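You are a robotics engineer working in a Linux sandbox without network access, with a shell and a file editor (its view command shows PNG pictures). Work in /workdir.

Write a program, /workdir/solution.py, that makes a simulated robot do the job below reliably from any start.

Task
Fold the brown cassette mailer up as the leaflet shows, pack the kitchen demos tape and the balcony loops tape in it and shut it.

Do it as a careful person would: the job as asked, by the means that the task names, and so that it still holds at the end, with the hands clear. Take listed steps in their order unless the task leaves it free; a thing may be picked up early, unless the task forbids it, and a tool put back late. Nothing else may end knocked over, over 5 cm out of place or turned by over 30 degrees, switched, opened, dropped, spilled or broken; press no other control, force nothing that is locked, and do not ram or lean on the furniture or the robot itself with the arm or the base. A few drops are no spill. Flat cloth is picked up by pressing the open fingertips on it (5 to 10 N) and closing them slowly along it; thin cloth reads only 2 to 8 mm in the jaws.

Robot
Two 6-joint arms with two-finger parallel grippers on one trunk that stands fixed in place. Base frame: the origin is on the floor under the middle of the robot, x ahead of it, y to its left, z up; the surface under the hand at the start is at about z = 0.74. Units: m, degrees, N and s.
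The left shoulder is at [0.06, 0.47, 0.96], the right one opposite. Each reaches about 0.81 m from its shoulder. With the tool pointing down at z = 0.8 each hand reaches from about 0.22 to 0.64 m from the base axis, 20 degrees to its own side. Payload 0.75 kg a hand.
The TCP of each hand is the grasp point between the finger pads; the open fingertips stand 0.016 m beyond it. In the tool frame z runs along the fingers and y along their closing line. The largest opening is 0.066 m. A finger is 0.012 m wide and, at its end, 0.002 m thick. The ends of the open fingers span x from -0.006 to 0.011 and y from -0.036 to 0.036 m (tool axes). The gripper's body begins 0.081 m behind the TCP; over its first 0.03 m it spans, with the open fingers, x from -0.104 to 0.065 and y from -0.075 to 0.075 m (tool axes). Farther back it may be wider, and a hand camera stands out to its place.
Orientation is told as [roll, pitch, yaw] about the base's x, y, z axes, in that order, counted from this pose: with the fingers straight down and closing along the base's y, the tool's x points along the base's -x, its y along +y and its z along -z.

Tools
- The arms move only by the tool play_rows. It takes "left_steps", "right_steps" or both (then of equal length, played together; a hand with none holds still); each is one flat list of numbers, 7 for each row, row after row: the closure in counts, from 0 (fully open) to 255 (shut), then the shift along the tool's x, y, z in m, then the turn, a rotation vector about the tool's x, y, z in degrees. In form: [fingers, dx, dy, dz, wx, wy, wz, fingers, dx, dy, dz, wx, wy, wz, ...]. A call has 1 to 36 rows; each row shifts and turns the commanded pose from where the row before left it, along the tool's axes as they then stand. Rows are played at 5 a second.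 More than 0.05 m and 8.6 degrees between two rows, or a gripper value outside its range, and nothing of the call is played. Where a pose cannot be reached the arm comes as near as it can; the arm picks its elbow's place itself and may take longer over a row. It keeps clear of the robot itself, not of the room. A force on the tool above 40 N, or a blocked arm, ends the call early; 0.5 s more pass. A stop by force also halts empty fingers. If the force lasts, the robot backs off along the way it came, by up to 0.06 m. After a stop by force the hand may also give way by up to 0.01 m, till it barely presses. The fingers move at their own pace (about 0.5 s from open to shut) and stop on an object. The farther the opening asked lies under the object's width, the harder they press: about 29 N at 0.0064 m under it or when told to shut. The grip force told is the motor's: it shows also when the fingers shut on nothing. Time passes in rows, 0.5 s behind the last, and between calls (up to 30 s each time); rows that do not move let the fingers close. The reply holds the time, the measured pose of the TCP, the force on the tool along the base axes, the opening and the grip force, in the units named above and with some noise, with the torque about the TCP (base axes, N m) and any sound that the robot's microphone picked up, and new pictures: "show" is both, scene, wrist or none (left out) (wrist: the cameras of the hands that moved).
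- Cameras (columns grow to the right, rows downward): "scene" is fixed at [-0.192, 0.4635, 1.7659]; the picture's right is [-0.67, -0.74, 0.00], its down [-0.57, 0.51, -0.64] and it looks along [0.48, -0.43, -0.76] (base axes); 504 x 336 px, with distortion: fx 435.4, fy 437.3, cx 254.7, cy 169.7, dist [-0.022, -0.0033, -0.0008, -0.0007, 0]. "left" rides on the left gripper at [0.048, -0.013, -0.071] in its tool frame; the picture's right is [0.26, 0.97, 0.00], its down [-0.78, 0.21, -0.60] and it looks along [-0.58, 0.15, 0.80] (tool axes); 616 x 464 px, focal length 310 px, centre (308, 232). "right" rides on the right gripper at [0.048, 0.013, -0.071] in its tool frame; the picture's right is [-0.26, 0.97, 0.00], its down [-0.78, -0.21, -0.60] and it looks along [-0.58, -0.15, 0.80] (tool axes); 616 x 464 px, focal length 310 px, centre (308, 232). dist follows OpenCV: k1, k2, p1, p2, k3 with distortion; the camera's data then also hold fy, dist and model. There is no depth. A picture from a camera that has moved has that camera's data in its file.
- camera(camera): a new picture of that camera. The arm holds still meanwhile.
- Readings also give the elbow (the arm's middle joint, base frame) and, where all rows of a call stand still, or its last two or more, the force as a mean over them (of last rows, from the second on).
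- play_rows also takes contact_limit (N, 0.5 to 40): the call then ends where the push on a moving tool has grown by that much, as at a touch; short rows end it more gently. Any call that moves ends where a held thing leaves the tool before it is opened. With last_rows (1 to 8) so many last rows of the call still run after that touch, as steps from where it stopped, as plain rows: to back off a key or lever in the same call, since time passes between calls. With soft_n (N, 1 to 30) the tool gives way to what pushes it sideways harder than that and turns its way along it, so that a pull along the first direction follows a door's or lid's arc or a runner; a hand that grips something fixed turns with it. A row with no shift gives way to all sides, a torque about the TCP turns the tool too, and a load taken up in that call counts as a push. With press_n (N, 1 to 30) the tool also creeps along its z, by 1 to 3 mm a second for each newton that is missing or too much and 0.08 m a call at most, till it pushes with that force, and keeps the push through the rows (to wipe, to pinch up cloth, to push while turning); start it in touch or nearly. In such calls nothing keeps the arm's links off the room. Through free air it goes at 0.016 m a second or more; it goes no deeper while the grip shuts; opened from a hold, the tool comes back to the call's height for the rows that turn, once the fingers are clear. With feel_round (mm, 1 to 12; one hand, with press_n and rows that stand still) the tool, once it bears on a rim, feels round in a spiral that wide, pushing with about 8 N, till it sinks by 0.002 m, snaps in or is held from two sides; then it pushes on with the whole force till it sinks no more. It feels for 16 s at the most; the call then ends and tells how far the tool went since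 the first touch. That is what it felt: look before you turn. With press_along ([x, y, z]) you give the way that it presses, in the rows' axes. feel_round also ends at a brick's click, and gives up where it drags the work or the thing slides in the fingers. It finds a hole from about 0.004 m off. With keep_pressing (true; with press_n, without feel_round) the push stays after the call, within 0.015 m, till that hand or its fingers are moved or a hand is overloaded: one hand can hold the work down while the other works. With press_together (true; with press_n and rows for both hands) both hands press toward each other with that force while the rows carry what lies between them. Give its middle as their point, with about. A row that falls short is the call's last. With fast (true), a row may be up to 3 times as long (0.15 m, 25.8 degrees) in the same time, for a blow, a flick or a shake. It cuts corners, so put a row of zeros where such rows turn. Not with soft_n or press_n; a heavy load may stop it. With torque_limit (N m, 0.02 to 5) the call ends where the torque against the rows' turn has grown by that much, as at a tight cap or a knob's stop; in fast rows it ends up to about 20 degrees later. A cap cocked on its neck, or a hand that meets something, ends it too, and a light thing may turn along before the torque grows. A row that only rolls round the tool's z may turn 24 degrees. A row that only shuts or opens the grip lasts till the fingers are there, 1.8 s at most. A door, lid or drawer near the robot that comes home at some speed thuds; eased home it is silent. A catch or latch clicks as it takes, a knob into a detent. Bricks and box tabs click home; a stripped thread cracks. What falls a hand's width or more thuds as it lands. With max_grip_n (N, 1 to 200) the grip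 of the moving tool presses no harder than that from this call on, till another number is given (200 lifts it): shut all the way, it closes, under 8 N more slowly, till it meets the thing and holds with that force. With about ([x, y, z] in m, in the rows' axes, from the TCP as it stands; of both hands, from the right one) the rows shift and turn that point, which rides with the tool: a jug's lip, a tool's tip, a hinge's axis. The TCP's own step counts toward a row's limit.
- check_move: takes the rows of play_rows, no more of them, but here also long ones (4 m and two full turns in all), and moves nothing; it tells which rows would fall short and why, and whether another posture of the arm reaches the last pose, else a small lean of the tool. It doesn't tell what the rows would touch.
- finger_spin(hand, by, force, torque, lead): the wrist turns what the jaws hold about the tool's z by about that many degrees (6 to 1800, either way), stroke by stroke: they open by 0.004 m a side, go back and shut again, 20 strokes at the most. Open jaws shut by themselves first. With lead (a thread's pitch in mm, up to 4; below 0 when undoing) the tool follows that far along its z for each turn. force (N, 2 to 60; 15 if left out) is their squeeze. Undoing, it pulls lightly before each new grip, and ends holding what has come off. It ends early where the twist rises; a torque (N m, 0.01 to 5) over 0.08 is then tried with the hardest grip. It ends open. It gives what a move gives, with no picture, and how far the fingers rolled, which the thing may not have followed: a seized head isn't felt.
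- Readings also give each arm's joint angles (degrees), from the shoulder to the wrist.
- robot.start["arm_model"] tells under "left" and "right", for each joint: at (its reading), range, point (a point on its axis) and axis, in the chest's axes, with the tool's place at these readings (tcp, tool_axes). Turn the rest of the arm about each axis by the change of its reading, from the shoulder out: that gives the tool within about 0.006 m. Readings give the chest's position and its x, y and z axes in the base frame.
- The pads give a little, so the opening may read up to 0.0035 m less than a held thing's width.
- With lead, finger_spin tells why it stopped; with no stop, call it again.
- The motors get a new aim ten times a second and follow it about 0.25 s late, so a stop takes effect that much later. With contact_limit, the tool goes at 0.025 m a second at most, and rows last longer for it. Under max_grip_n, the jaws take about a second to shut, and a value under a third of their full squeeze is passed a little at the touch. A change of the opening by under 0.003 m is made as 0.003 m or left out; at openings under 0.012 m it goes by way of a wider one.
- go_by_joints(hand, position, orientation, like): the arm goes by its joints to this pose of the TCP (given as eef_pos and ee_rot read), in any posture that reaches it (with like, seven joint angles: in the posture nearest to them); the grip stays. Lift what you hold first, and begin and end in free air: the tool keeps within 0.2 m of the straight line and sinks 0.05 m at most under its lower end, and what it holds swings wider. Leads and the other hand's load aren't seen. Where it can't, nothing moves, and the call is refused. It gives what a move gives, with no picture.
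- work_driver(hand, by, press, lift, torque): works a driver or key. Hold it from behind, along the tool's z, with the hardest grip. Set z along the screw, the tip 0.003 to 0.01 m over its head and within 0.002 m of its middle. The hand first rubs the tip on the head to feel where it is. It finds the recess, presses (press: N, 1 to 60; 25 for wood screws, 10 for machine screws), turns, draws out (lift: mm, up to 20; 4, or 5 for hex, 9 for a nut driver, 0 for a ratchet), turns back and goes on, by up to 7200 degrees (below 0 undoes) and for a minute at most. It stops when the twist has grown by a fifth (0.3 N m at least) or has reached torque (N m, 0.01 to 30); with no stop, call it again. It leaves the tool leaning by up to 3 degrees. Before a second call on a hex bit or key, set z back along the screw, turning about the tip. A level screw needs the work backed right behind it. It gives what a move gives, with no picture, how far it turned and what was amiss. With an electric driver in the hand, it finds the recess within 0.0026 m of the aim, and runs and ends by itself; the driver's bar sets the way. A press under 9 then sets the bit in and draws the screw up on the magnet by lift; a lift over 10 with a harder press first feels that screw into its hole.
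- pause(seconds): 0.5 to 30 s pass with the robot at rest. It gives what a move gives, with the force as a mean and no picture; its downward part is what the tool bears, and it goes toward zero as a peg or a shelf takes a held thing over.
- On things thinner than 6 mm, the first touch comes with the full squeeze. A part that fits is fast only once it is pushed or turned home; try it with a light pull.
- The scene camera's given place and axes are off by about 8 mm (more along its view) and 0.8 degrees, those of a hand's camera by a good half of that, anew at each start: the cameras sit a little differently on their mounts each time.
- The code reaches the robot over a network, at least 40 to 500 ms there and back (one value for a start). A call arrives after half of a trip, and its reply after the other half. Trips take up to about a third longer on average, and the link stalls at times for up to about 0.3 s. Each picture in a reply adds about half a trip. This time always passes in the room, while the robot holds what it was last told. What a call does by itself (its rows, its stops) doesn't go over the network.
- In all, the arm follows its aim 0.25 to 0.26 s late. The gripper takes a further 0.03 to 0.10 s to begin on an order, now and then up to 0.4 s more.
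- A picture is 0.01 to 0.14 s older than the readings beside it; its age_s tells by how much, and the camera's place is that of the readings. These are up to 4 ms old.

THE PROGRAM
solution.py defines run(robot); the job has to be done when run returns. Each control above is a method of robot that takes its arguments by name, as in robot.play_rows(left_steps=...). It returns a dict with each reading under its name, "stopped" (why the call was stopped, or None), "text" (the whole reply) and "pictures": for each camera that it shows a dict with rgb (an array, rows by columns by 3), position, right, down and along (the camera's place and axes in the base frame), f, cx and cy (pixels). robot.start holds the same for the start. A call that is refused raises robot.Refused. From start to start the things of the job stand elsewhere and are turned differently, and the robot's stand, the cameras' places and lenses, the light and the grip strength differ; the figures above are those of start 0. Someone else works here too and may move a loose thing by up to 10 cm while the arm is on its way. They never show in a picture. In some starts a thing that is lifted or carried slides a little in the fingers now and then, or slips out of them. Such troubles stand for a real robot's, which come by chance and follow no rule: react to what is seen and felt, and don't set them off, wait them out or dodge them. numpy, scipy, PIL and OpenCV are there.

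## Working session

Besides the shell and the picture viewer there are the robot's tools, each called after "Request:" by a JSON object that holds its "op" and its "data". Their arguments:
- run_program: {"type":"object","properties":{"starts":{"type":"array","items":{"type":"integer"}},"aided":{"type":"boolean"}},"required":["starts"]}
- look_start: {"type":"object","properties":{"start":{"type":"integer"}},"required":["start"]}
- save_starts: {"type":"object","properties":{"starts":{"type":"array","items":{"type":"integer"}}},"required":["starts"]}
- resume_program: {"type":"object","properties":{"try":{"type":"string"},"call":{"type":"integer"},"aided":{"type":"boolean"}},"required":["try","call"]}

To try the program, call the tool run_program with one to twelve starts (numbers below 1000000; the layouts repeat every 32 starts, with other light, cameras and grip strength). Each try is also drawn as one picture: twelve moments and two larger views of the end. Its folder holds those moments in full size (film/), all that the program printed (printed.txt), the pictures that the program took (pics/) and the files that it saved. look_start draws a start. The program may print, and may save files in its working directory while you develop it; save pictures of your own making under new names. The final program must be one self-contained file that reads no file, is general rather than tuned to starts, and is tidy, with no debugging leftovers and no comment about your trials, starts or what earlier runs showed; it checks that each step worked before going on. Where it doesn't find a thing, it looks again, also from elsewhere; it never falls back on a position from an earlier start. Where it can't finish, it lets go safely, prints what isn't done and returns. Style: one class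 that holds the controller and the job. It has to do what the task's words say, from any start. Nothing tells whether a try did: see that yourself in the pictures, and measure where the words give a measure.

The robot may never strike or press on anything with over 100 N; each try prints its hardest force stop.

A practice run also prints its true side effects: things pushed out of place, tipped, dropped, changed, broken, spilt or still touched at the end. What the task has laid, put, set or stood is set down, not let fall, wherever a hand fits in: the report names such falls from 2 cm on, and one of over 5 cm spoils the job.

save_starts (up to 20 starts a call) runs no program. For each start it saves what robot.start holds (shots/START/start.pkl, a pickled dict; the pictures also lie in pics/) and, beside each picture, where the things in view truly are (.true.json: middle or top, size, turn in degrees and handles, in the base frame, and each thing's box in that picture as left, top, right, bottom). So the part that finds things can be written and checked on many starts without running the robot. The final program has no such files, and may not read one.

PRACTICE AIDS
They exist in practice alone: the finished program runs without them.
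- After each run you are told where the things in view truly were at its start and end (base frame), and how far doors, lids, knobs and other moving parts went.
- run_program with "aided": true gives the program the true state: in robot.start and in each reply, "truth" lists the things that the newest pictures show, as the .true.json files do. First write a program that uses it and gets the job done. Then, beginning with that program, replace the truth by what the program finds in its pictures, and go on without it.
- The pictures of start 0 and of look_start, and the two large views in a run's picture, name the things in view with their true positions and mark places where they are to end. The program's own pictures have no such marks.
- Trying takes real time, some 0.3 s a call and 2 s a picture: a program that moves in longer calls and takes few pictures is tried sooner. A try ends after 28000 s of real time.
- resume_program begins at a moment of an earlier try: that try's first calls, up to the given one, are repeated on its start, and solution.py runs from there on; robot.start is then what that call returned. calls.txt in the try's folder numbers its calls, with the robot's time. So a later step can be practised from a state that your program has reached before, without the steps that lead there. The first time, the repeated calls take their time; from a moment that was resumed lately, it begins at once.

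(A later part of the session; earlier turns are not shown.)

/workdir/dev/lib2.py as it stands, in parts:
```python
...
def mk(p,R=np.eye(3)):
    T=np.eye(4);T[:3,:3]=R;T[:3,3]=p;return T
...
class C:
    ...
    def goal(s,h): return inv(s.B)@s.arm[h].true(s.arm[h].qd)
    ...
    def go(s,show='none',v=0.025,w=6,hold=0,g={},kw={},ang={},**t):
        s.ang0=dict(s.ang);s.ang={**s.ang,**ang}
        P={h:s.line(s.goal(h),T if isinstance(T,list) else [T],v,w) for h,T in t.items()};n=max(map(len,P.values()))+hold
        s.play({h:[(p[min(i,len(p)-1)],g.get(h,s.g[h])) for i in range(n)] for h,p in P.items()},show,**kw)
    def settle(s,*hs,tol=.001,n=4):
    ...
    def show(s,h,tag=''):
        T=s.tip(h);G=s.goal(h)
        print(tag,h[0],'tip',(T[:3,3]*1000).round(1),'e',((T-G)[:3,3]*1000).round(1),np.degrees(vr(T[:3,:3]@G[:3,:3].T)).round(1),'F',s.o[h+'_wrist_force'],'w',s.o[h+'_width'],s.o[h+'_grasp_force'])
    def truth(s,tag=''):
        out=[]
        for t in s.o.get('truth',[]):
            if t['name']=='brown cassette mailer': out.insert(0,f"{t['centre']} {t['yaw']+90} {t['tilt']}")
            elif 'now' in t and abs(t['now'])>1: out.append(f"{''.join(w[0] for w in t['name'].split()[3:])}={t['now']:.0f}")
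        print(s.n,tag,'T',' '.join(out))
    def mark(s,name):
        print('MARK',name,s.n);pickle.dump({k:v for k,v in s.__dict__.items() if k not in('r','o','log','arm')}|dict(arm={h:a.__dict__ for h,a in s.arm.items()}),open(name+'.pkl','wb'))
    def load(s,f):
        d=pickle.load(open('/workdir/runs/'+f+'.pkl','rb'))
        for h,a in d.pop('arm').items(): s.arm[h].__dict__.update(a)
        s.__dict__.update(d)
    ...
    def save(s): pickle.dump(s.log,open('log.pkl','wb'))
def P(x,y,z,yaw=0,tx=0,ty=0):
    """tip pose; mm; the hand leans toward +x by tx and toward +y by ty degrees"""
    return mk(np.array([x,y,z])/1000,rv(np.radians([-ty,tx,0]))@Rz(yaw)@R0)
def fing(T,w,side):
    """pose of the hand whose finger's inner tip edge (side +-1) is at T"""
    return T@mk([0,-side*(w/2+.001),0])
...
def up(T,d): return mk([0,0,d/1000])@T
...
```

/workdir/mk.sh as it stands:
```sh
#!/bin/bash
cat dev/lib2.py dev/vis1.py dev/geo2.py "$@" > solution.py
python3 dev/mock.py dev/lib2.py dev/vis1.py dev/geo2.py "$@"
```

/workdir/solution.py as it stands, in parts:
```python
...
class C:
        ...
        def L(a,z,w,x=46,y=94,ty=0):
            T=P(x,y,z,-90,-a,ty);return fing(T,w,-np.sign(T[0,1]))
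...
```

View /workdir/m.png

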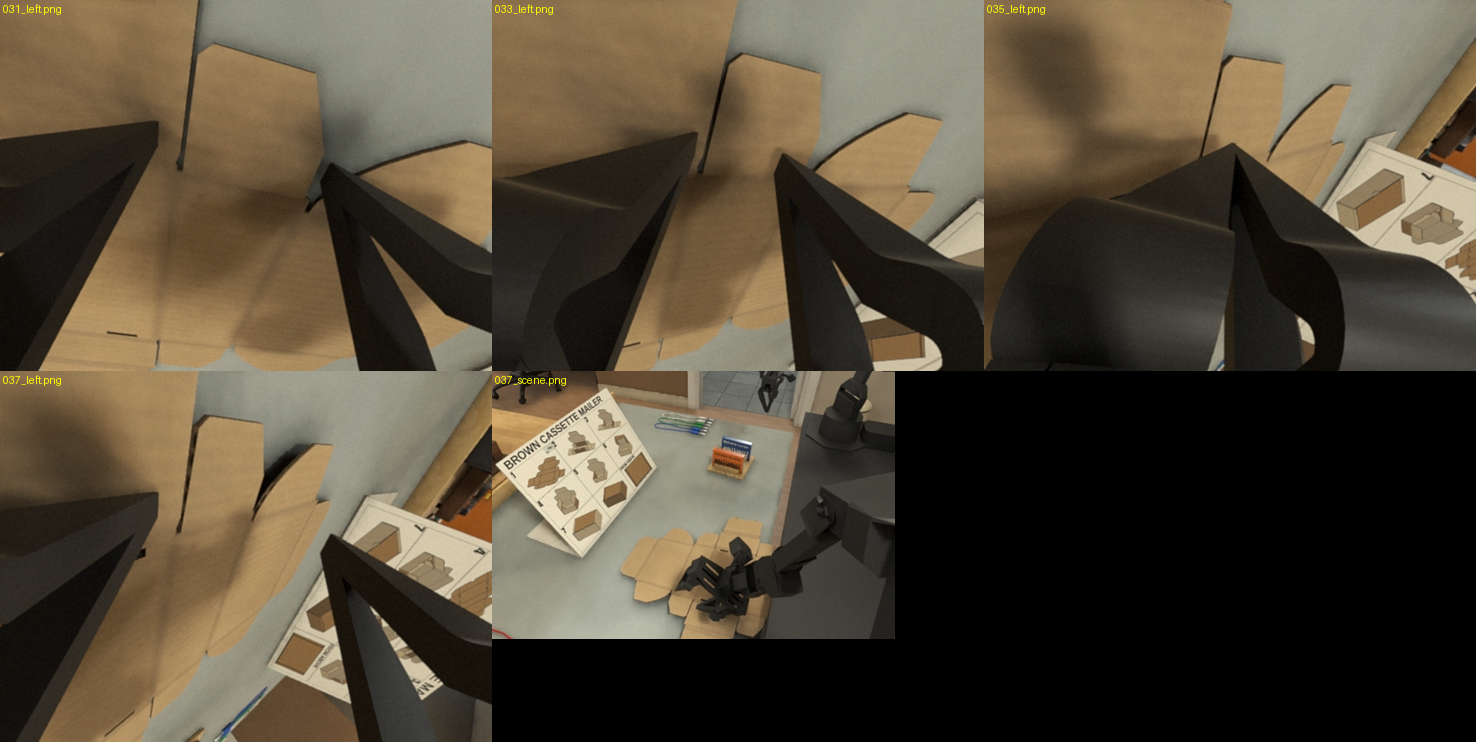

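```bash
cd /workdir; cat > dev/e9.py <<'E'
def run(robot):
    c=C(robot);c.load('014_start2/a');c.B=mk([.3238,.168,.74])
    try:
        def L1(a,z,w,x=46,y=94,ty=0):
            T=P(x,y,z,-90,-a,ty);return fing(T,w,-np.sign(T[0,1]))
        def L2(a,z,w):
            T=P(0,139,z,0,0,-a);return fing(T,w,-np.sign(T[1,1]))
        for L,F,nm in((L1,14,'back'),(L2,8,'innerL')):
            c.go(left=L(-1,70,.066),g=dict(left=0));c.go(left=L(-1,7,.066),hold=1);c.settle('left')
            c.go(left=L(-1,-2,.066),v=.003,hold=2);c.show('left')
            c.go(left=L(-1,-2,.062),g=dict(left=255),hold=2,kw=dict(max_grip_n=F));c.show('left')
            for aa in((3,6,9),(12,16,20),(24,28,32,36,40)):
                c.go(left=[L(a,-2,.06) for a in aa],show='wrist',ang={nm:aa[-1]});c.show('left');c.truth()
            c.go(left=L(40,5,.06),hold=1);c.show('left')
            c.go(left=up(c.goal('left'),8),g=dict(left=0),hold=1)
            c.go(left=c.goal('left')@mk([0,0,-.05]),hold=2,show='both');c.truth()
        c.mark('a')
    finally: c.save()
E
./mk.sh dev/e9.py
```

```text
(no output)
```

Request:
{"op": "resume_program", "data": {"try": "014_start2", "call": 20, "aided": true}}

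```text
start 2: the program ran to its end; ended at 67 s after 22 calls; force stops 0; side effects: none; picture: runs/020_start2/film.png
truly, at the start (base frame, m): brown cassette mailer middle [0.336, 0.035, 0.741], turned -94.0 degrees; kitchen demos tape middle [0.395, -0.265, 0.784], turned -97.0 degrees; brown cassette mailer inside top [0.34, 0.035, 0.743], turned -94.0 degrees; balcony loops tape middle [0.386, -0.344, 0.784], turned -97.0 degrees; tape stand middle [0.39, -0.304, 0.753], turned -97.0 degrees; brown cassette mailer front wall middle [0.255, 0.041, 0.741], turned to 0.0 degrees (shut 90.0, open 0.0); brown cassette mailer right inner wall middle [0.324, -0.141, 0.741], turned to 0.0 degrees (shut 90.0, open 0.0); brown cassette mailer right front ear middle [0.249, -0.062, 0.741], turned to -0.0 degrees (shut 90.0, open 0.0); brown cassette mailer right wall top middle [0.326, -0.109, 0.741], turned to 0.0 degrees (shut 90.0, open 0.0); brown cassette mailer right outer wall middle [0.328, -0.077, 0.741], turned to -0.0 degrees (shut 90.0, open 0.0); brown cassette mailer back wall middle [0.417, 0.03, 0.741], turned to -0.0 degrees (shut 90.0, open 0.0); brown cassette mailer left front ear middle [0.263, 0.144, 0.741], turned to -0.0 degrees (shut 90.0, open 0.0); brown cassette mailer right back ear middle [0.409, -0.073, 0.741], turned to 0.0 degrees (shut 90.0, open 0.0); brown cassette mailer left outer wall middle [0.344, 0.148, 0.741], turned to -0.0 degrees (shut 90.0, open 0.0); brown cassette mailer left wall top middle [0.346, 0.18, 0.741], turned to 0.0 degrees (shut 90.0, open 0.0); brown cassette mailer left back ear middle [0.423, 0.133, 0.741], turned to 0.0 degrees (shut 90.0, open 0.0)
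truly, at the end (base frame, m): brown cassette mailer middle [0.331, 0.162, 0.742], turned -90.0 degrees; kitchen demos tape middle [0.395, -0.265, 0.784], turned -97.0 degrees; balcony loops tape middle [0.386, -0.344, 0.784], turned -97.0 degrees; brown cassette mailer left outer wall middle [0.331, 0.275, 0.742], turned to -0.1 degrees (shut 90.0, open 0.0); brown cassette mailer left wall top middle [0.331, 0.307, 0.742], turned to 0.3 degrees (shut 90.0, open 0.0); brown cassette mailer left inner wall middle [0.331, 0.338, 0.748], turned to 12.8 degrees (shut 90.0, open 0.0); brown cassette mailer left front ear middle [0.251, 0.265, 0.742], turned to 0.0 degrees (shut 90.0, open 0.0); brown cassette mailer left back ear middle [0.411, 0.265, 0.742], turned to 0.1 degrees (shut 90.0, open 0.0); brown cassette mailer front wall middle [0.25, 0.162, 0.742], turned to 0.0 degrees (shut 90.0, open 0.0); brown cassette mailer back wall middle [0.412, 0.162, 0.742], turned to 0.0 degrees (shut 90.0, open 0.0); brown cassette mailer left lid wing middle [0.493, 0.255, 0.742], turned to 0.1 degrees (shut 90.0, open 0.0); brown cassette mailer lid middle [0.492, 0.162, 0.742], turned to 0.1 degrees (shut 90.0, open 0.0); brown cassette mailer right outer wall middle [0.331, 0.05, 0.742], turned to 0.0 degrees (shut 90.0, open 0.0); brown cassette mailer right front ear middle [0.25, 0.059, 0.742], turned to 0.0 degrees (shut 90.0, open 0.0); brown cassette mailer right back ear middle [0.411, 0.059, 0.742], turned to 0.0 degrees (shut 90.0, open 0.0); tape stand middle [0.39, -0.304, 0.753], turned -97.0 degrees
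truly, parts that move: brown cassette mailer front wall turns from 90 (shut) to 0 (open) degrees: 0 at the start, 0 to 0 on the way, 0 at the end; brown cassette mailer right inner wall turns from 90 (shut) to 0 (open) degrees: 0 at the start, 0 to 0 on the way, 0 at the end; brown cassette mailer right front ear turns from 90 (shut) to 0 (open) degrees: -0 at the start, -0 to -0 on the way, 0 at the end; brown cassette mailer right wall top turns from 90 (shut) to 0 (open) degrees: 0 at the start, 0 to 0 on the way, 0 at the end; brown cassette mailer right outer wall turns from 90 (shut) to 0 (open) degrees: -0 at the start, -0 to 0.1 on the way, 0 at the end; brown cassette mailer back wall turns from 90 (shut) to 0 (open) degrees: -0 at the start, -0 to -0 on the way, 0 at the end; brown cassette mailer left front ear turns from 90 (shut) to 0 (open) degrees: -0 at the start, -0 to -0 on the way, 0 at the end; brown cassette mailer right back ear turns from 90 (shut) to 0 (open) degrees: 0 at the start, 0 to 0 on the way, 0 at the end
 l tip [80.8 92.9  1.6] e [ 0.8 -1.1  4.1] [-0.3 -0.1 -0.3] F [-7.2, 4.4, 10.6] w 0.066 0.1
 l tip [80.2 92.   2.5] e [ 2.2 -2.   5.1] [-0.6 -0.9  0.1] F [4.5, -2.3, 0.2] w 0.0481 0.1
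 l tip [75.6 92.2  4.1] e [-1.  -1.8  1.2] [-0.2 -0.4 -0.2] F [2.6, -2.1, -2.0] w 0.0164 0.0
26  T [0.329, 0.169, 0.742] -1.0 0
 l tip [73.6 93.8  6.5] e [-1.5 -0.2 -2.1] [0.  0.2 0. ] F [4.2, -2.8, -3.6] w 0.0 16.1
27  T [0.329, 0.169, 0.742] -1.0 0
 l tip [67.6 94.3 16.6] e [-2.1  0.3 -1.3] [-0.1  0.3  0. ] F [0.8, -0.7, 1.6] w 0.0 16.3
28  T [0.329, 0.169, 0.742] -1.0 0
 l tip [67.3 93.4 23.4] e [-2.5 -0.6 -1.5] [ 0.3  0.5 -0.6] F [2.7, -2.2, -4.3] w 0.0 16.1
31  T [0.329, 0.169, 0.742] -1.0 0
 l tip [  1.5 171.1   1.1] e [ 1.5 -1.9  3.7] [-0.7 -0.2 -0.5] F [-6.4, 3.1, 17.9] w 0.0658 0.1
 l tip [  1.7 170.8   1.2] e [ 1.7 -0.2  3.7] [-0.2 -0.4 -0.6] F [-8.6, 8.9, 25.1] w 0.0655 8.5
 l tip [  2.  169.8   7.1] e [2.  0.2 4.2] [-0.4 -0.4 -0.3] F [-5.6, 7.6, 17.5] w 0.065 7.2
37  T [0.33, 0.168, 0.742] -1.0 0 liw=6 lwt=6
 l tip [  1.9 167.8  13.4] e [ 1.9 -0.3  4.8] [-0.6 -0.2 -0.3] F [-4.3, 6.4, 17.7] w 0.0645 5.9
38  T [0.33, 0.168, 0.742] -1.0 0 liw=12 lwt=12
 l tip [  2.  163.   23.5] e [2.  0.2 5.6] [-0.2 -0.3 -0. ] F [-3.1, 6.1, 14.9] w 0.0595 4.9
39  T [0.33, 0.168, 0.742] -1.0 0 liw=35 lwt=12
 l tip [ -1.9 161.9  23.6] e [-1.9 -0.8 -1.3] [-0.   0.7 -0.3] F [2.6, -2.1, -2.9] w 0.0434 0.1
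42  T [0.331, 0.162, 0.742] 0.0 0 liw=13
MARK a 42
```

```bash
cd /workdir; cat dev/lib2.py; cat mk.sh
```

```text
import numpy as np, cv2, pickle, json
from scipy.spatial.transform import Rotation as Rot
np.set_printoptions(precision=2,suppress=True,linewidth=200)
R0=np.diag([-1.,1,-1])
def rpy(r,p,y): return Rot.from_euler('xyz',[r,p,y],degrees=True).as_matrix()@R0
def mk(p,R=np.eye(3)):
    T=np.eye(4);T[:3,:3]=R;T[:3,3]=p;return T
inv=np.linalg.inv
def rv(v): return cv2.Rodrigues(np.asarray(v,float))[0]
def vr(R): return Rot.from_matrix(R).as_rotvec()
def Rx(a): return rv([np.radians(a),0,0])
def Ry(a): return rv([0,np.radians(a),0])
def Rz(a): return rv([0,0,np.radians(a)])
LIM=np.radians([[-175,175],[-104,70],[2,178],[-175,175],[-105,126],[-175,175]])
class Arm:
    def __init__(s,h):
        s.h=h;s.sg=1 if h=='left' else -1
        y=.47*s.sg
        s.P=np.array([[.06,y,.912],[.06,y,.96],[.1196,y,1.26],[.1196,y,1.46],[.1196,y,1.56],[.1196,y,1.6647]])
        s.A=np.array([[0,0,-s.sg],[0,1,0],[0,1,0],[0,0,-s.sg],[0,1,0],[0,0,-s.sg]],float)
        s.T0=mk([.1196,y,1.7598]);s.bias=np.zeros(6);s.fric=np.zeros(6);s.dq=np.zeros(6);s.dir=np.zeros(6);s.tool=np.eye(4);s.fix=np.eye(4)
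    def true(s,q): return s.fix@s.fk(q+s.dq)@s.tool@TIP
    def solve(s,T,q):
        q=s.ik(inv(s.fix)@T@inv(s.tool@TIP),q+s.dq);return None if q is None else q-s.dq
    def chain(s,q):
        T=np.eye(4);out=[]
        for p,a,x in zip(s.P,s.A,q):
            R=rv(a*x);T=T@mk(p-R@p,R);out.append(T)
        return out
    def fk(s,q): return s.chain(q)[-1]@s.T0
    def jac(s,q):
        c=s.chain(q);t=(c[-1]@s.T0)[:3,3];J=np.zeros((6,6))
        for j in range(6):
            a=c[j][:3,:3]@s.A[j];p=c[j][:3,:3]@s.P[j]+c[j][:3,3];J[:3,j]=np.cross(a,t-p);J[3:,j]=a
        return J
    def ik(s,T,near):
        w=T[:3,3]-.1998*T[:3,2]-s.P[1];az=np.arctan2(w[1],w[0]);r=np.hypot(w[0],w[1]);d=np.linalg.norm(w)
        l1=np.hypot(.0596,.3);b=np.arctan2(.0596,.3);l2=.3
        c=(d*d-l1*l1-l2*l2)/(2*l1*l2)
        if abs(c)>1: return None
        e=np.arccos(c);q2=np.arctan2(r,w[2])-np.arctan2(l2*np.sin(e),l1+l2*c)-b;q3=e+b
        M=(rv([0,0,az])@rv([0,q2+q3,0])).T@T[:3,:3]
        best=None
        for sg in(1,-1):
            q5=np.arctan2(sg*np.hypot(M[0,2],M[1,2]),M[2,2]);q4=np.arctan2(sg*M[1,2],sg*M[0,2]);q6=np.arctan2(sg*M[2,1],-sg*M[2,0])
            q=np.array([-s.sg*az,q2,q3,-s.sg*q4,q5,-s.sg*q6])
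            q[[3,5]]=near[[3,5]]+(q[[3,5]]-near[[3,5]]+np.pi)%(2*np.pi)-np.pi
            if best is None or abs(q-near).sum()<abs(best-near).sum(): best=q
        return best
    def grav(s,q):
        c=s.chain(q);pts=[c[1]@np.r_[s.P[2],1],c[3]@np.r_[s.P[4],1],c[5]@np.r_[s.T0[:3,3]-[0,0,.1],1]]
        out=[]
        for j in range(6):
            ax=c[j][:3,:3]@s.A[j];p=(c[j]@np.r_[s.P[j],1])[:3]
            out.append(sum(m*np.cross(x[:3]-p,[0,0,-9.8])@ax for m,x,k in zip((.7,.7,.9),pts,(1,2,5)) if j<=k))
        return np.array(out)
    def offset(s,q,d):
        g=s.grav(q)
        return np.radians(-SAG*g+d*(FR+FRG*abs(g)))+s.bias+d*s.fric
    def margin(s,q): return -99 if q is None else np.degrees(np.minimum(q-LIM[:,0],LIM[:,1]-q).min())
def lerp(A,B,t): return mk(A[:3,3]+t*(B[:3,3]-A[:3,3]),A[:3,:3]@rv(t*vr(A[:3,:3].T@B[:3,:3])))

SAG=np.array([0,.16,.07,.5,.1,0]);FR=np.array([.14,.6,.4,.08,.22,.2]);FRG=np.array([0,.04,0,0,0,0])
TIP=mk([.0036,0,.016])
def cnt(w): return float(np.clip(255*(1-w/.066),0,255))
KEYS={'clock','stopped','text','pictures','truth','chest position','chest axes'}|{h+'_'+k for h in('left','right') for k in('eef_pos','ee_rot','wrist_force','moment','width','grasp_force','joint angles','elbow')}
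class C:
    def __init__(s,robot):
        s.r=robot; s.o=robot.start; s.arm={h:Arm(h) for h in('left','right')}
        s.cmd={h:s.meas(h) for h in s.arm}; s.g={'left':0,'right':0}; s.log=[];s.n=0;s.ang={};s.ang0={};s.B=np.eye(4)
        for h,a in s.arm.items(): a.qd=s.q(h)
    def meas(s,h): return mk(s.o[h+'_eef_pos'],rpy(*s.o[h+'_ee_rot']))
    def q(s,h): return s.arm[h].ik(s.meas(h),np.radians(np.delete(s.o[h+'_joint angles'],2)))
    def tip(s,h): return inv(s.B)@s.arm[h].true(s.q(h))
    def goal(s,h): return inv(s.B)@s.arm[h].true(s.arm[h].qd)
    def sync(s,h,T=None):
        if T is None: T=s.meas(h)
        e=Rot.from_matrix(T[:3,:3]@R0).as_euler('xyz',degrees=True)
        s.n+=1;s.o=s.r.go_by_joints(hand=h,position=[float(x) for x in T[:3,3]],orientation=[float(x) for x in e],like=s.o[h+'_joint angles']);s.cmd[h]=T
        s.arm[h].qd=s.q(h);s.rec()
    def rec(s,tag=''):
        s.log.append(dict(tag=tag,n=s.n,B=s.B,ang=dict(s.ang),cams={h:a.true(s.q(h))@inv(TIP)@inv(a.CT) for h,a in s.arm.items() if hasattr(a,'CT')},tips={h:a.true(s.q(h)) for h,a in s.arm.items()},o=s.o,cmd=dict(s.cmd),qd={h:a.qd for h,a in s.arm.items()}))
    def play(s,paths,show='none',**kw):
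        """paths: hand -> list of (tip pose in the box frame, grip)"""
        rows={}
        for h,path in paths.items():
            a=s.arm[h];out=[];T=s.cmd[h]
            for N,g in path:
                q=a.solve(s.B@N,a.qd)
                if a.margin(q)<0: raise RuntimeError(f'{h} cannot reach {N[:3,3]} {q}')
                a.dir=np.clip(a.dir+(q-a.qd)/np.radians(.08),-1,1);a.qd=q
                N=a.fk(q+a.offset(q,a.dir));D=inv(T)@N;out.append([g,*D[:3,3],*np.degrees(vr(D[:3,:3]))]);T=N
            rows[h+'_steps']=out;s.cmd[h]=T;s.g[h]=g
        n=len(out)
        for i in range(0,n,36):
            s.n+=1;s.o=s.r.play_rows(show=show if i+36>=n else 'none',**{k:[float(x) for r in v[i:i+36] for x in r] for k,v in rows.items()},**kw)
            for k in s.o:
                if k not in KEYS and 'joints allow' not in k and 'mean force' not in k and 'so far' not in k: print('NOTE',s.n,k,s.o[k])
            if s.o['stopped']:
                for h,a in s.arm.items():
                    if h in paths: s.cmd[h]=s.meas(h);a.qd=s.q(h)
                break
        s.rec()
    def line(s,A,Bs,v=.025,w=6,n=None):
        out=[]
        for B in Bs:
            D=inv(A)@B;k=n or max(1,int(np.ceil(np.linalg.norm(D[:3,3])/v)),int(np.ceil(np.degrees(np.linalg.norm(vr(D[:3,:3])))/w)))
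            out+=[lerp(A,B,(i+1)/k) for i in range(k)];A=B
        return out
    def go(s,show='none',v=0.025,w=6,hold=0,g={},kw={},ang={},**t):
        s.ang0=dict(s.ang);s.ang={**s.ang,**ang}
        P={h:s.line(s.goal(h),T if isinstance(T,list) else [T],v,w) for h,T in t.items()};n=max(map(len,P.values()))+hold
        s.play({h:[(p[min(i,len(p)-1)],g.get(h,s.g[h])) for i in range(n)] for h,p in P.items()},show,**kw)
    def settle(s,*hs,tol=.001,n=4):
        for it in range(n):
            todo={}
            for h in hs:
                a=s.arm[h];G=s.goal(h);e=a.qd-s.q(h)
                if np.linalg.norm((G-s.tip(h))[:3,3])>tol:
                    same=np.sign(e)*a.dir>.9
                    a.bias+=np.where(same,.8,.4)*e
                    a.dir=np.where(abs(e)>np.radians(.1),np.sign(e),a.dir)
                    todo[h]=[(G,s.g[h])]*2
            if not todo: break
            s.play(todo)
    def show(s,h,tag=''):
        T=s.tip(h);G=s.goal(h)
        print(tag,h[0],'tip',(T[:3,3]*1000).round(1),'e',((T-G)[:3,3]*1000).round(1),np.degrees(vr(T[:3,:3]@G[:3,:3].T)).round(1),'F',s.o[h+'_wrist_force'],'w',s.o[h+'_width'],s.o[h+'_grasp_force'])
    def truth(s,tag=''):
        out=[]
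        for t in s.o.get('truth',[]):
            if t['name']=='brown cassette mailer': out.insert(0,f"{t['centre']} {t['yaw']+90} {t['tilt']}")
            elif 'now' in t and abs(t['now'])>1: out.append(f"{''.join(w[0] for w in t['name'].split()[3:])}={t['now']:.0f}")
        print(s.n,tag,'T',' '.join(out))
    def mark(s,name):
        print('MARK',name,s.n);pickle.dump({k:v for k,v in s.__dict__.items() if k not in('r','o','log','arm')}|dict(arm={h:a.__dict__ for h,a in s.arm.items()}),open(name+'.pkl','wb'))
    def load(s,f):
        d=pickle.load(open('/workdir/runs/'+f+'.pkl','rb'))
        for h,a in d.pop('arm').items(): s.arm[h].__dict__.update(a)
        s.__dict__.update(d)
    def preset(s,st):
        cal=pickle.load(open('/workdir/dev/cal2.pkl','rb'))[st];s.B=cal['B']
        for h,a in s.arm.items(): a.__dict__.update(cal[h])
    def pic(s,cam='scene',tag=''):
        s.n+=1;o=s.r.camera(camera=cam);s.o={**s.o,**o};s.rec(tag);s.truth(tag)
    def save(s): pickle.dump(s.log,open('log.pkl','wb'))
def P(x,y,z,yaw=0,tx=0,ty=0):
    """tip pose; mm; the hand leans toward +x by tx and toward +y by ty degrees"""
    return mk(np.array([x,y,z])/1000,rv(np.radians([-ty,tx,0]))@Rz(yaw)@R0)
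def fing(T,w,side):
    """pose of the hand whose finger's inner tip edge (side +-1) is at T"""
    return T@mk([0,-side*(w/2+.001),0])
def low(T,w,z):
    """shift T up or down so that the lowest fingertip corner is at z mm"""
    m=T[2,3]-abs(T[2,0])*.00485-abs(T[2,1])*(w/2+.001)
    return mk([0,0,z/1000-m])@T
def up(T,d): return mk([0,0,d/1000])@T
def sind(a): return np.sin(np.radians(a))
def cosd(a): return np.cos(np.radians(a))
MOCK=False
#!/bin/bash
cat dev/lib2.py dev/vis1.py dev/geo2.py "$@" > solution.py
python3 dev/mock.py dev/lib2.py dev/vis1.py dev/geo2.py "$@"
```

```bash
cd /workdir; cat dev/geo2.py dev/vis1.py dev/mock.py dev/e9.py; ls runs start0/pics
```

```text
def _panels():
    out={'base':(None,0,0,[(-52.5,-83.3),(52.5,-83.3),(52.5,83.3),(-52.5,83.3)]),
     'front':('base',(-52.5,0),(0,1),[(-52.5,80),(-110,80),(-110,10.5),(-104,8.5),(-100,0),(-104,-8.5),(-110,-10.5),(-110,-80),(-52.5,-80)]),
     'back':('base',(52.5,0),(0,-1),[(52.5,-80),(110.5,-80),(110.5,80),(52.5,80)]),
     'lid':('back',(110.5,0),(0,-1),[(110.5,-72),(212,-72),(212,72),(110.5,72)])}
    half=[(212,67.5),(244,67),(254,64),(260.5,56.7),(263.3,47)]
    out['flap']=('lid',(212,0),(0,-1),[(x,-y) for x,y in half]+half[::-1])
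    ear=[(55.5,80),(108.5,80),(106.5,103),(92.5,126.8),(58.5,126.8),(55.5,122)]
    for n,s in(('L',1),('R',-1)):
        def add(name,parent,y,poly): out[name+n]=(parent,(0,s*y),(s,0),[(a,s*b) for a,b in poly])
        add('fear','front',80,[(-a,b) for a,b in ear]);add('bear','back',80,ear)
        add('outer','base',83.3,[(-54,83.3),(54,83.3),(54,141.2),(-54,141.2)])
        add('top','outer'+n,141.2,[(-49.5,141.2),(49.5,141.2),(49.5,148.1),(-49.5,148.1)])
        add('inner','top'+n,148.1,[(-49.5,148.1),(49.5,148.1),(47,203),(-47,203)])
        add('wing','lid',72,[(112.5,72),(204,72),(188.3,120),(157,120),(139.3,109.8),(125.3,97.5),(115.5,84)])
    return out
PANELS=_panels()
def frames(ang):
    F={'base':np.eye(4)}
    for n,(par,pt,ax,poly) in PANELS.items():
        if par:
            p=np.array([*pt,1.5])/1000;R=rv(np.radians(ang.get(n,0))*np.array([*ax,0.]));F[n]=F[par]@mk(p-R@p,R)
    return F
from scipy.ndimage import map_coordinates, gaussian_filter
from scipy.optimize import least_squares
HALF=np.array([(-100,0),(-100.5,4),(-104,8.5),(-110,10.5),(-110,80),(-108.5,80),(-106.5,103),(-92.5,126.8),(-58.5,126.8),(-55.5,122),(-54,126),(-54,141),(-49.5,141),(-49.5,148),(-47,203),(-37,203),(-36,205),(-32,205),(-28,205),(-24,205),(-19,205),(-17,203),(17,203),(19,205),(24,205),(28,205),(32,205),(36,205),(37,203),(47,203),(49.5,148),(49.5,141),(54,141),(54,126),(55.5,122),(58.5,126.8),(92.5,126.8),(106.5,103),(108.5,80),(110,76),
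(112.5,72),(113.5,77),(115.5,84),(125.3,97.5),(139.3,109.8),(157,120),(188.3,120),(204,73),(212,72),(212,67.5),(244,67),(254,64),(260.5,56.7),(263.3,47),(263.4,0)])/1000
OUT=np.vstack([HALF,HALF[::-1]*[1,-1]])
def camT(p):
    U,_,V=np.linalg.svd(np.c_[p['right'],p['down'],p['along']]);return mk(p['position'],U@V)
def proj(p,T,X):
    c=X@T[:3,:3].T+T[:3,3];z=np.maximum(c[...,2],1e-3)
    return np.stack([p['f']*c[...,0]/z+p['cx'],p.get('fy',p['f'])*c[...,1]/z+p['cy']],-1)
def dT(x): return mk(x[3:],rv(x[:3]))
def logT(T): return np.r_[vr(T[:3,:3]),T[:3,3]]
def chroma(rgb):
    im=gaussian_filter(rgb.astype(np.float32),(.7,.7,0));return (im[...,0]-im[...,2])/(im.sum(-1)+10),im.max(-1)
def find_blank(p,C,z=.743):
    res=.004;xs=np.arange(-.1,.8,res);ys=np.arange(-.45,.65,res)
    X=np.stack([*np.meshgrid(xs,ys,indexing='ij'),np.full((len(xs),len(ys)),z)],-1)
    uv=proj(p,inv(C),X).astype(np.float32)-.5
    r,b=chroma(p['rgb']);m=(2*np.clip((r-.09)/.08,0,1)-1)*(b>60)
    M=cv2.remap(m.astype(np.float32),uv[...,0],uv[...,1],cv2.INTER_LINEAR)
    best=(-1e9,);n=75
    for yaw in range(-60,61,3):
        t=np.zeros((2*n+1,2*n+1),np.uint8)
        cv2.fillPoly(t,[np.round(((OUT@Rz(yaw)[:2,:2].T)/res+n)[:,::-1]*8).astype(np.int32)],1,shift=3)
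        ring=cv2.dilate(t,np.ones((11,11)))-t;rim=t-cv2.erode(t,np.ones((11,11)))
        S=cv2.matchTemplate(M,(.3*t+.7*rim-1.*ring).astype(np.float32),cv2.TM_CCORR);i,j=np.unravel_index(S.argmax(),S.shape)
        best=max(best,(S[i,j]/(.3*t.sum()+.7*rim.sum()+ring.sum()),xs[i+n],ys[j+n],yaw))
    return best[0],mk([best[1],best[2],.74],Rz(best[3]))
def samples(half,step=.004):
    P=[];N=[]
    for sg in(1,-1):
        h=half*[1,sg]
        for a,b in zip(h[:-1],h[1:]):
            L=np.linalg.norm(b-a)
            if L<.006: continue
            n=np.array([-(b-a)[1],(b-a)[0]])/L*sg;k=max(1,int(L/step))
            for t in (np.arange(k)+.5)/k: P.append([*(a+t*(b-a)),.003]);N.append([*n,0])
    return np.array(P),np.array(N)
BP,BN=samples(HALF)
def fit_flat(p,T,rngs=(25,14,8,4,3),P=BP,N=BN):
    im=p['rgb'].astype(float);f=gaussian_filter(im[...,0]-im[...,2],.8);br=im.max(-1);T0=T
    for r in rngs:
        c=P@T[:3,:3].T+T[:3,3]
        uv=proj(p,T,P);n=proj(p,T,P+N*1e-4)-uv;t=proj(p,T,P+np.cross([0,0,1],N)*1e-4)-uv
        nn=np.c_[-t[:,1],t[:,0]];nn/=np.linalg.norm(nn,axis=1)[:,None]+1e-12;nn*=np.sign((nn*n).sum(1))[:,None]
        s=np.arange(-r-3,r+3.1,.5);q=uv[:,None]+s[None,:,None]*nn[:,None]-.5
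        ok=(c[:,2]>.03)&(q[...,0].min(1)>1)&(q[...,0].max(1)<614)&(q[...,1].min(1)>1)&(q[...,1].max(1)<462)
        v=map_coordinates(f,[q[...,1],q[...,0]],order=1);b=map_coordinates(br,[q[...,1],q[...,0]],order=1)
        g=v[:,:-4]-v[:,4:];ss=s[2:-2];k=g[:,4:-4].argmax(1)+4;i=np.arange(len(k))
        ok&=(g[i,k]>12)&(b[i,np.minimum(k+12,len(s)-1)]>60)
        den=g[i,k-1]-2*g[i,k]+g[i,k+1];off=ss[k]+.25*np.clip((g[i,k-1]-g[i,k+1])/np.minimum(den,-1e-6),-2,2)
        tg=uv+nn*off[:,None]
        fn=lambda x:np.r_[((proj(p,dT(x)@T,P[ok])-tg[ok])*nn[ok]).sum(1),logT(dT(x)@T@inv(T0))/[.1,.1,.1,.03,.03,.03]]
        res=least_squares(fn,np.zeros(6),loss='cauchy',f_scale=max(.7,r/5),x_scale=[1,1,1,.2,.2,.2]);T=dT(res.x)@T
    return T,res.jac.T@res.jac,(abs(res.fun[:-6])<1).sum(),np.median(abs(res.fun))
"""offline check: python3 dev/mock.py <experiment files> ; reach and clearance of each move"""
import sys
for f in sys.argv[1:]: exec(open(f).read())
def cloud(poly):
    p=np.array(poly,np.float32);g=np.stack(np.meshgrid(np.arange(p[:,0].min(),p[:,0].max()+1,4),np.arange(p[:,1].min(),p[:,1].max()+1,4)),-1).reshape(-1,2)
    g=[q for q in g if cv2.pointPolygonTest(p,(float(q[0]),float(q[1])),False)>=0]
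    for a,b in zip(p,np.roll(p,1,0)): g+=[a+(b-a)*t for t in np.linspace(0,1,int(np.linalg.norm(b-a)/2)+2)]
    return np.c_[g,np.full(len(g),1.5),np.full(len(g),1000)]/1000
CL={n:cloud(v[3]) for n,v in PANELS.items()}
def boxes(h):
    cy=-13 if h=='left' else 13
    return dict(rail=(-34,12,-77,77,88,113),cam=(10,59,cy-9,cy+9,82,105),motor=(-46,12,-20,20,113,150),d405=(-114,-45,-23,23,106,152),wrist=(-36,30,-30,30,150,240))
def boxpts(b,step=10):
    g=np.stack(np.meshgrid(*[np.linspace(b[2*i],b[2*i+1],int((b[2*i+1]-b[2*i])/step)+2) for i in range(3)]),-1).reshape(-1,3)
    return g[np.any([np.isclose(g[:,i],b[2*i+k]) for i in range(3) for k in(0,1)],0)]
def sdbox(p,b):
    d=np.maximum(np.array(b[::2])-p,p-np.array(b[1::2]));return np.linalg.norm(np.maximum(d,0),axis=1)+np.minimum(d.max(1),0)
def fingerpts(w):
    return np.array([(x,sg*(w/2+y),s) for s in np.arange(0,89,4.) for x in np.linspace(-4.8-min(.364*s,24),4.8+min(.2*s,13),4) for y in(0,min(2+.43*s,25)) for sg in(1,-1)])
def sdf(h,T,w,X):
    p=(X@inv(T).T)[:,:3]*[1000,1000,-1000];out={k:sdbox(p,b) for k,b in boxes(h).items()}
    s=p[:,2];y=abs(p[:,1])-w/2
    d=np.max([-s,s-88,(-p[:,0]-4.8-.364*s)/1.064,(p[:,0]-4.8-.2*s)/1.02,-p[:,0]-29,p[:,0]-18,-y,(y-2-.43*s)/1.09,y-25],0)
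    out['finger']=d
    return out
def handpts(h,T,w,q,a):
    p=np.vstack([boxpts(b) for b in boxes(h).values()]+[fingerpts(w)])*[.001,.001,-.001]
    X=np.c_[p,np.ones(len(p))]@T.T
    return X
def forearm(a,q):
    c=a.chain(q);e=(c[1]@np.r_[a.P[2],1])[:3];wr=(c[3]@np.r_[a.P[4],1])[:3];return np.array([e+(wr-e)*t for t in np.linspace(0,1,16)])
class Mock:
    Refused=RuntimeError
    def __init__(s): s.start=pickle.load(open('shots/2/start.pkl','rb'))
STAND=[None]
def mplay(s,paths,show='none',**kw):
    n=len(next(iter(paths.values())));a0=dict(s.ang0);a1=s.ang;rep={}
    def note(k,v,i):
        if v<rep.get(k,(1e9,))[0]: rep[k]=(v,i)
    for i in range(n):
        for h,path in paths.items():
            a=s.arm[h];q=a.solve(s.B@path[i][0],a.qd)
            if q is None: print('  UNREACHABLE',h,i,n,(s.B@path[i][0])[:3,3]);continue
            note(h[0]+' joint%d'%np.minimum(q-LIM[:,0],LIM[:,1]-q).argmin(),a.margin(q)-5,i);note(h[0]+' stretch',np.degrees(q[2])-30,i);note(h[0]+' jump',25-np.degrees(abs(q-a.qd)).max(),i);a.qd=q;s.g[h]=path[i][1]
        F=frames({k:a0.get(k,0)+(a1.get(k,0)-a0.get(k,0))*(i+1)/n for k in PANELS})
        st={h:(a.true(a.qd),66*(1-s.g[h]/255)) for h,a in s.arm.items()}
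        pts={h:handpts(h,*st[h],a.qd,a) for h,a in s.arm.items()};fa={h:forearm(a,a.qd) for h,a in s.arm.items()}
        for h,a in s.arm.items():
            o='right' if h=='left' else 'left';T,w=st[h]
            obj={k:CL[k]@(s.B@F[k]).T for k in CL};obj['other']=pts[o]
            y0=s.B[1,3]-.216;sp=np.vstack([boxpts((300,500,-130,0,0,27)),boxpts((315,485,-113,-16,0,80))])/1000+[0,y0 if STAND[0] is None else STAND[0],.74];obj['stand']=np.c_[sp,np.ones(len(sp))]
            for k,X in obj.items():
                for part,d in sdf(h,T,w,X).items(): note(f'{h[0]} {part}-{k}',d.min()-(15 if k=='other' else -3.5 if part=='finger' and k!='stand' else 8),i)
                note(f'{h[0]} arm-{k}',1000*np.linalg.norm(fa[h][:,None]-X[None,::7,:3],axis=2).min()-40,i)
            X=pts[h];note(h[0]+' plate',1000*np.maximum(X[:,0]-.172,X[:,2]-.833).min()-13,i);note(h[0]+' table',1000*(X[:-len(fingerpts(w)),2].min()-.74)-8,i)
    bad={k:v for k,v in rep.items() if v[0]<0};s.n+=1
    if bad: print(' line',[f.f_lineno for f in [sys._getframe(k) for k in range(2,len(__import__('inspect').stack(0))-1)]],n,'rows:',', '.join(f'{k} {v:.0f}@{i}' for k,(v,i) in bad.items()))
    s.ang0=dict(s.ang)
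def msync(s,h,T=None):
    a=s.arm[h]
    if T is not None: a.qd=a.ik(T,a.qd)
C.play=mplay;C.sync=msync;q0=C.q;C.q=lambda s,h:s.arm[h].qd if hasattr(s.arm[h],"qd") else q0(s,h);C.show=C.truth=C.pic=C.mark=C.save=C.settle=lambda *a,**k:None;MOCK=True
run(Mock())
def run(robot):
    c=C(robot);c.load('014_start2/a');c.B=mk([.3238,.168,.74])
    try:
        def L1(a,z,w,x=46,y=94,ty=0):
            T=P(x,y,z,-90,-a,ty);return fing(T,w,-np.sign(T[0,1]))
        def L2(a,z,w):
            T=P(0,139,z,0,0,-a);return fing(T,w,-np.sign(T[1,1]))
        for L,F,nm in((L1,14,'back'),(L2,8,'innerL')):
            c.go(left=L(-1,70,.066),g=dict(left=0));c.go(left=L(-1,7,.066),hold=1);c.settle('left')
            c.go(left=L(-1,-2,.066),v=.003,hold=2);c.show('left')
            c.go(left=L(-1,-2,.062),g=dict(left=255),hold=2,kw=dict(max_grip_n=F));c.show('left')
            for aa in((3,6,9),(12,16,20),(24,28,32,36,40)):
                c.go(left=[L(a,-2,.06) for a in aa],show='wrist',ang={nm:aa[-1]});c.show('left');c.truth()
            c.go(left=L(40,5,.06),hold=1);c.show('left')
            c.go(left=up(c.goal('left'),8),g=dict(left=0),hold=1)
            c.go(left=c.goal('left')@mk([0,0,-.05]),hold=2,show='both');c.truth()
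        c.mark('a')
    finally: c.save()
runs:
003_start2
004_start2
005_start2
006_start2
007_start2
008_start2
009_start2
010_start13
010_start2
010_start5
010_start8
011_start2
012_start2
013_start2
014_start2
015_start2
016_start2
017_start2
018_start2
019_start2
020_start2

start0/pics:
000_left.json
000_left.png
000_right.json
000_right.png
000_scene.json
000_scene.png
```

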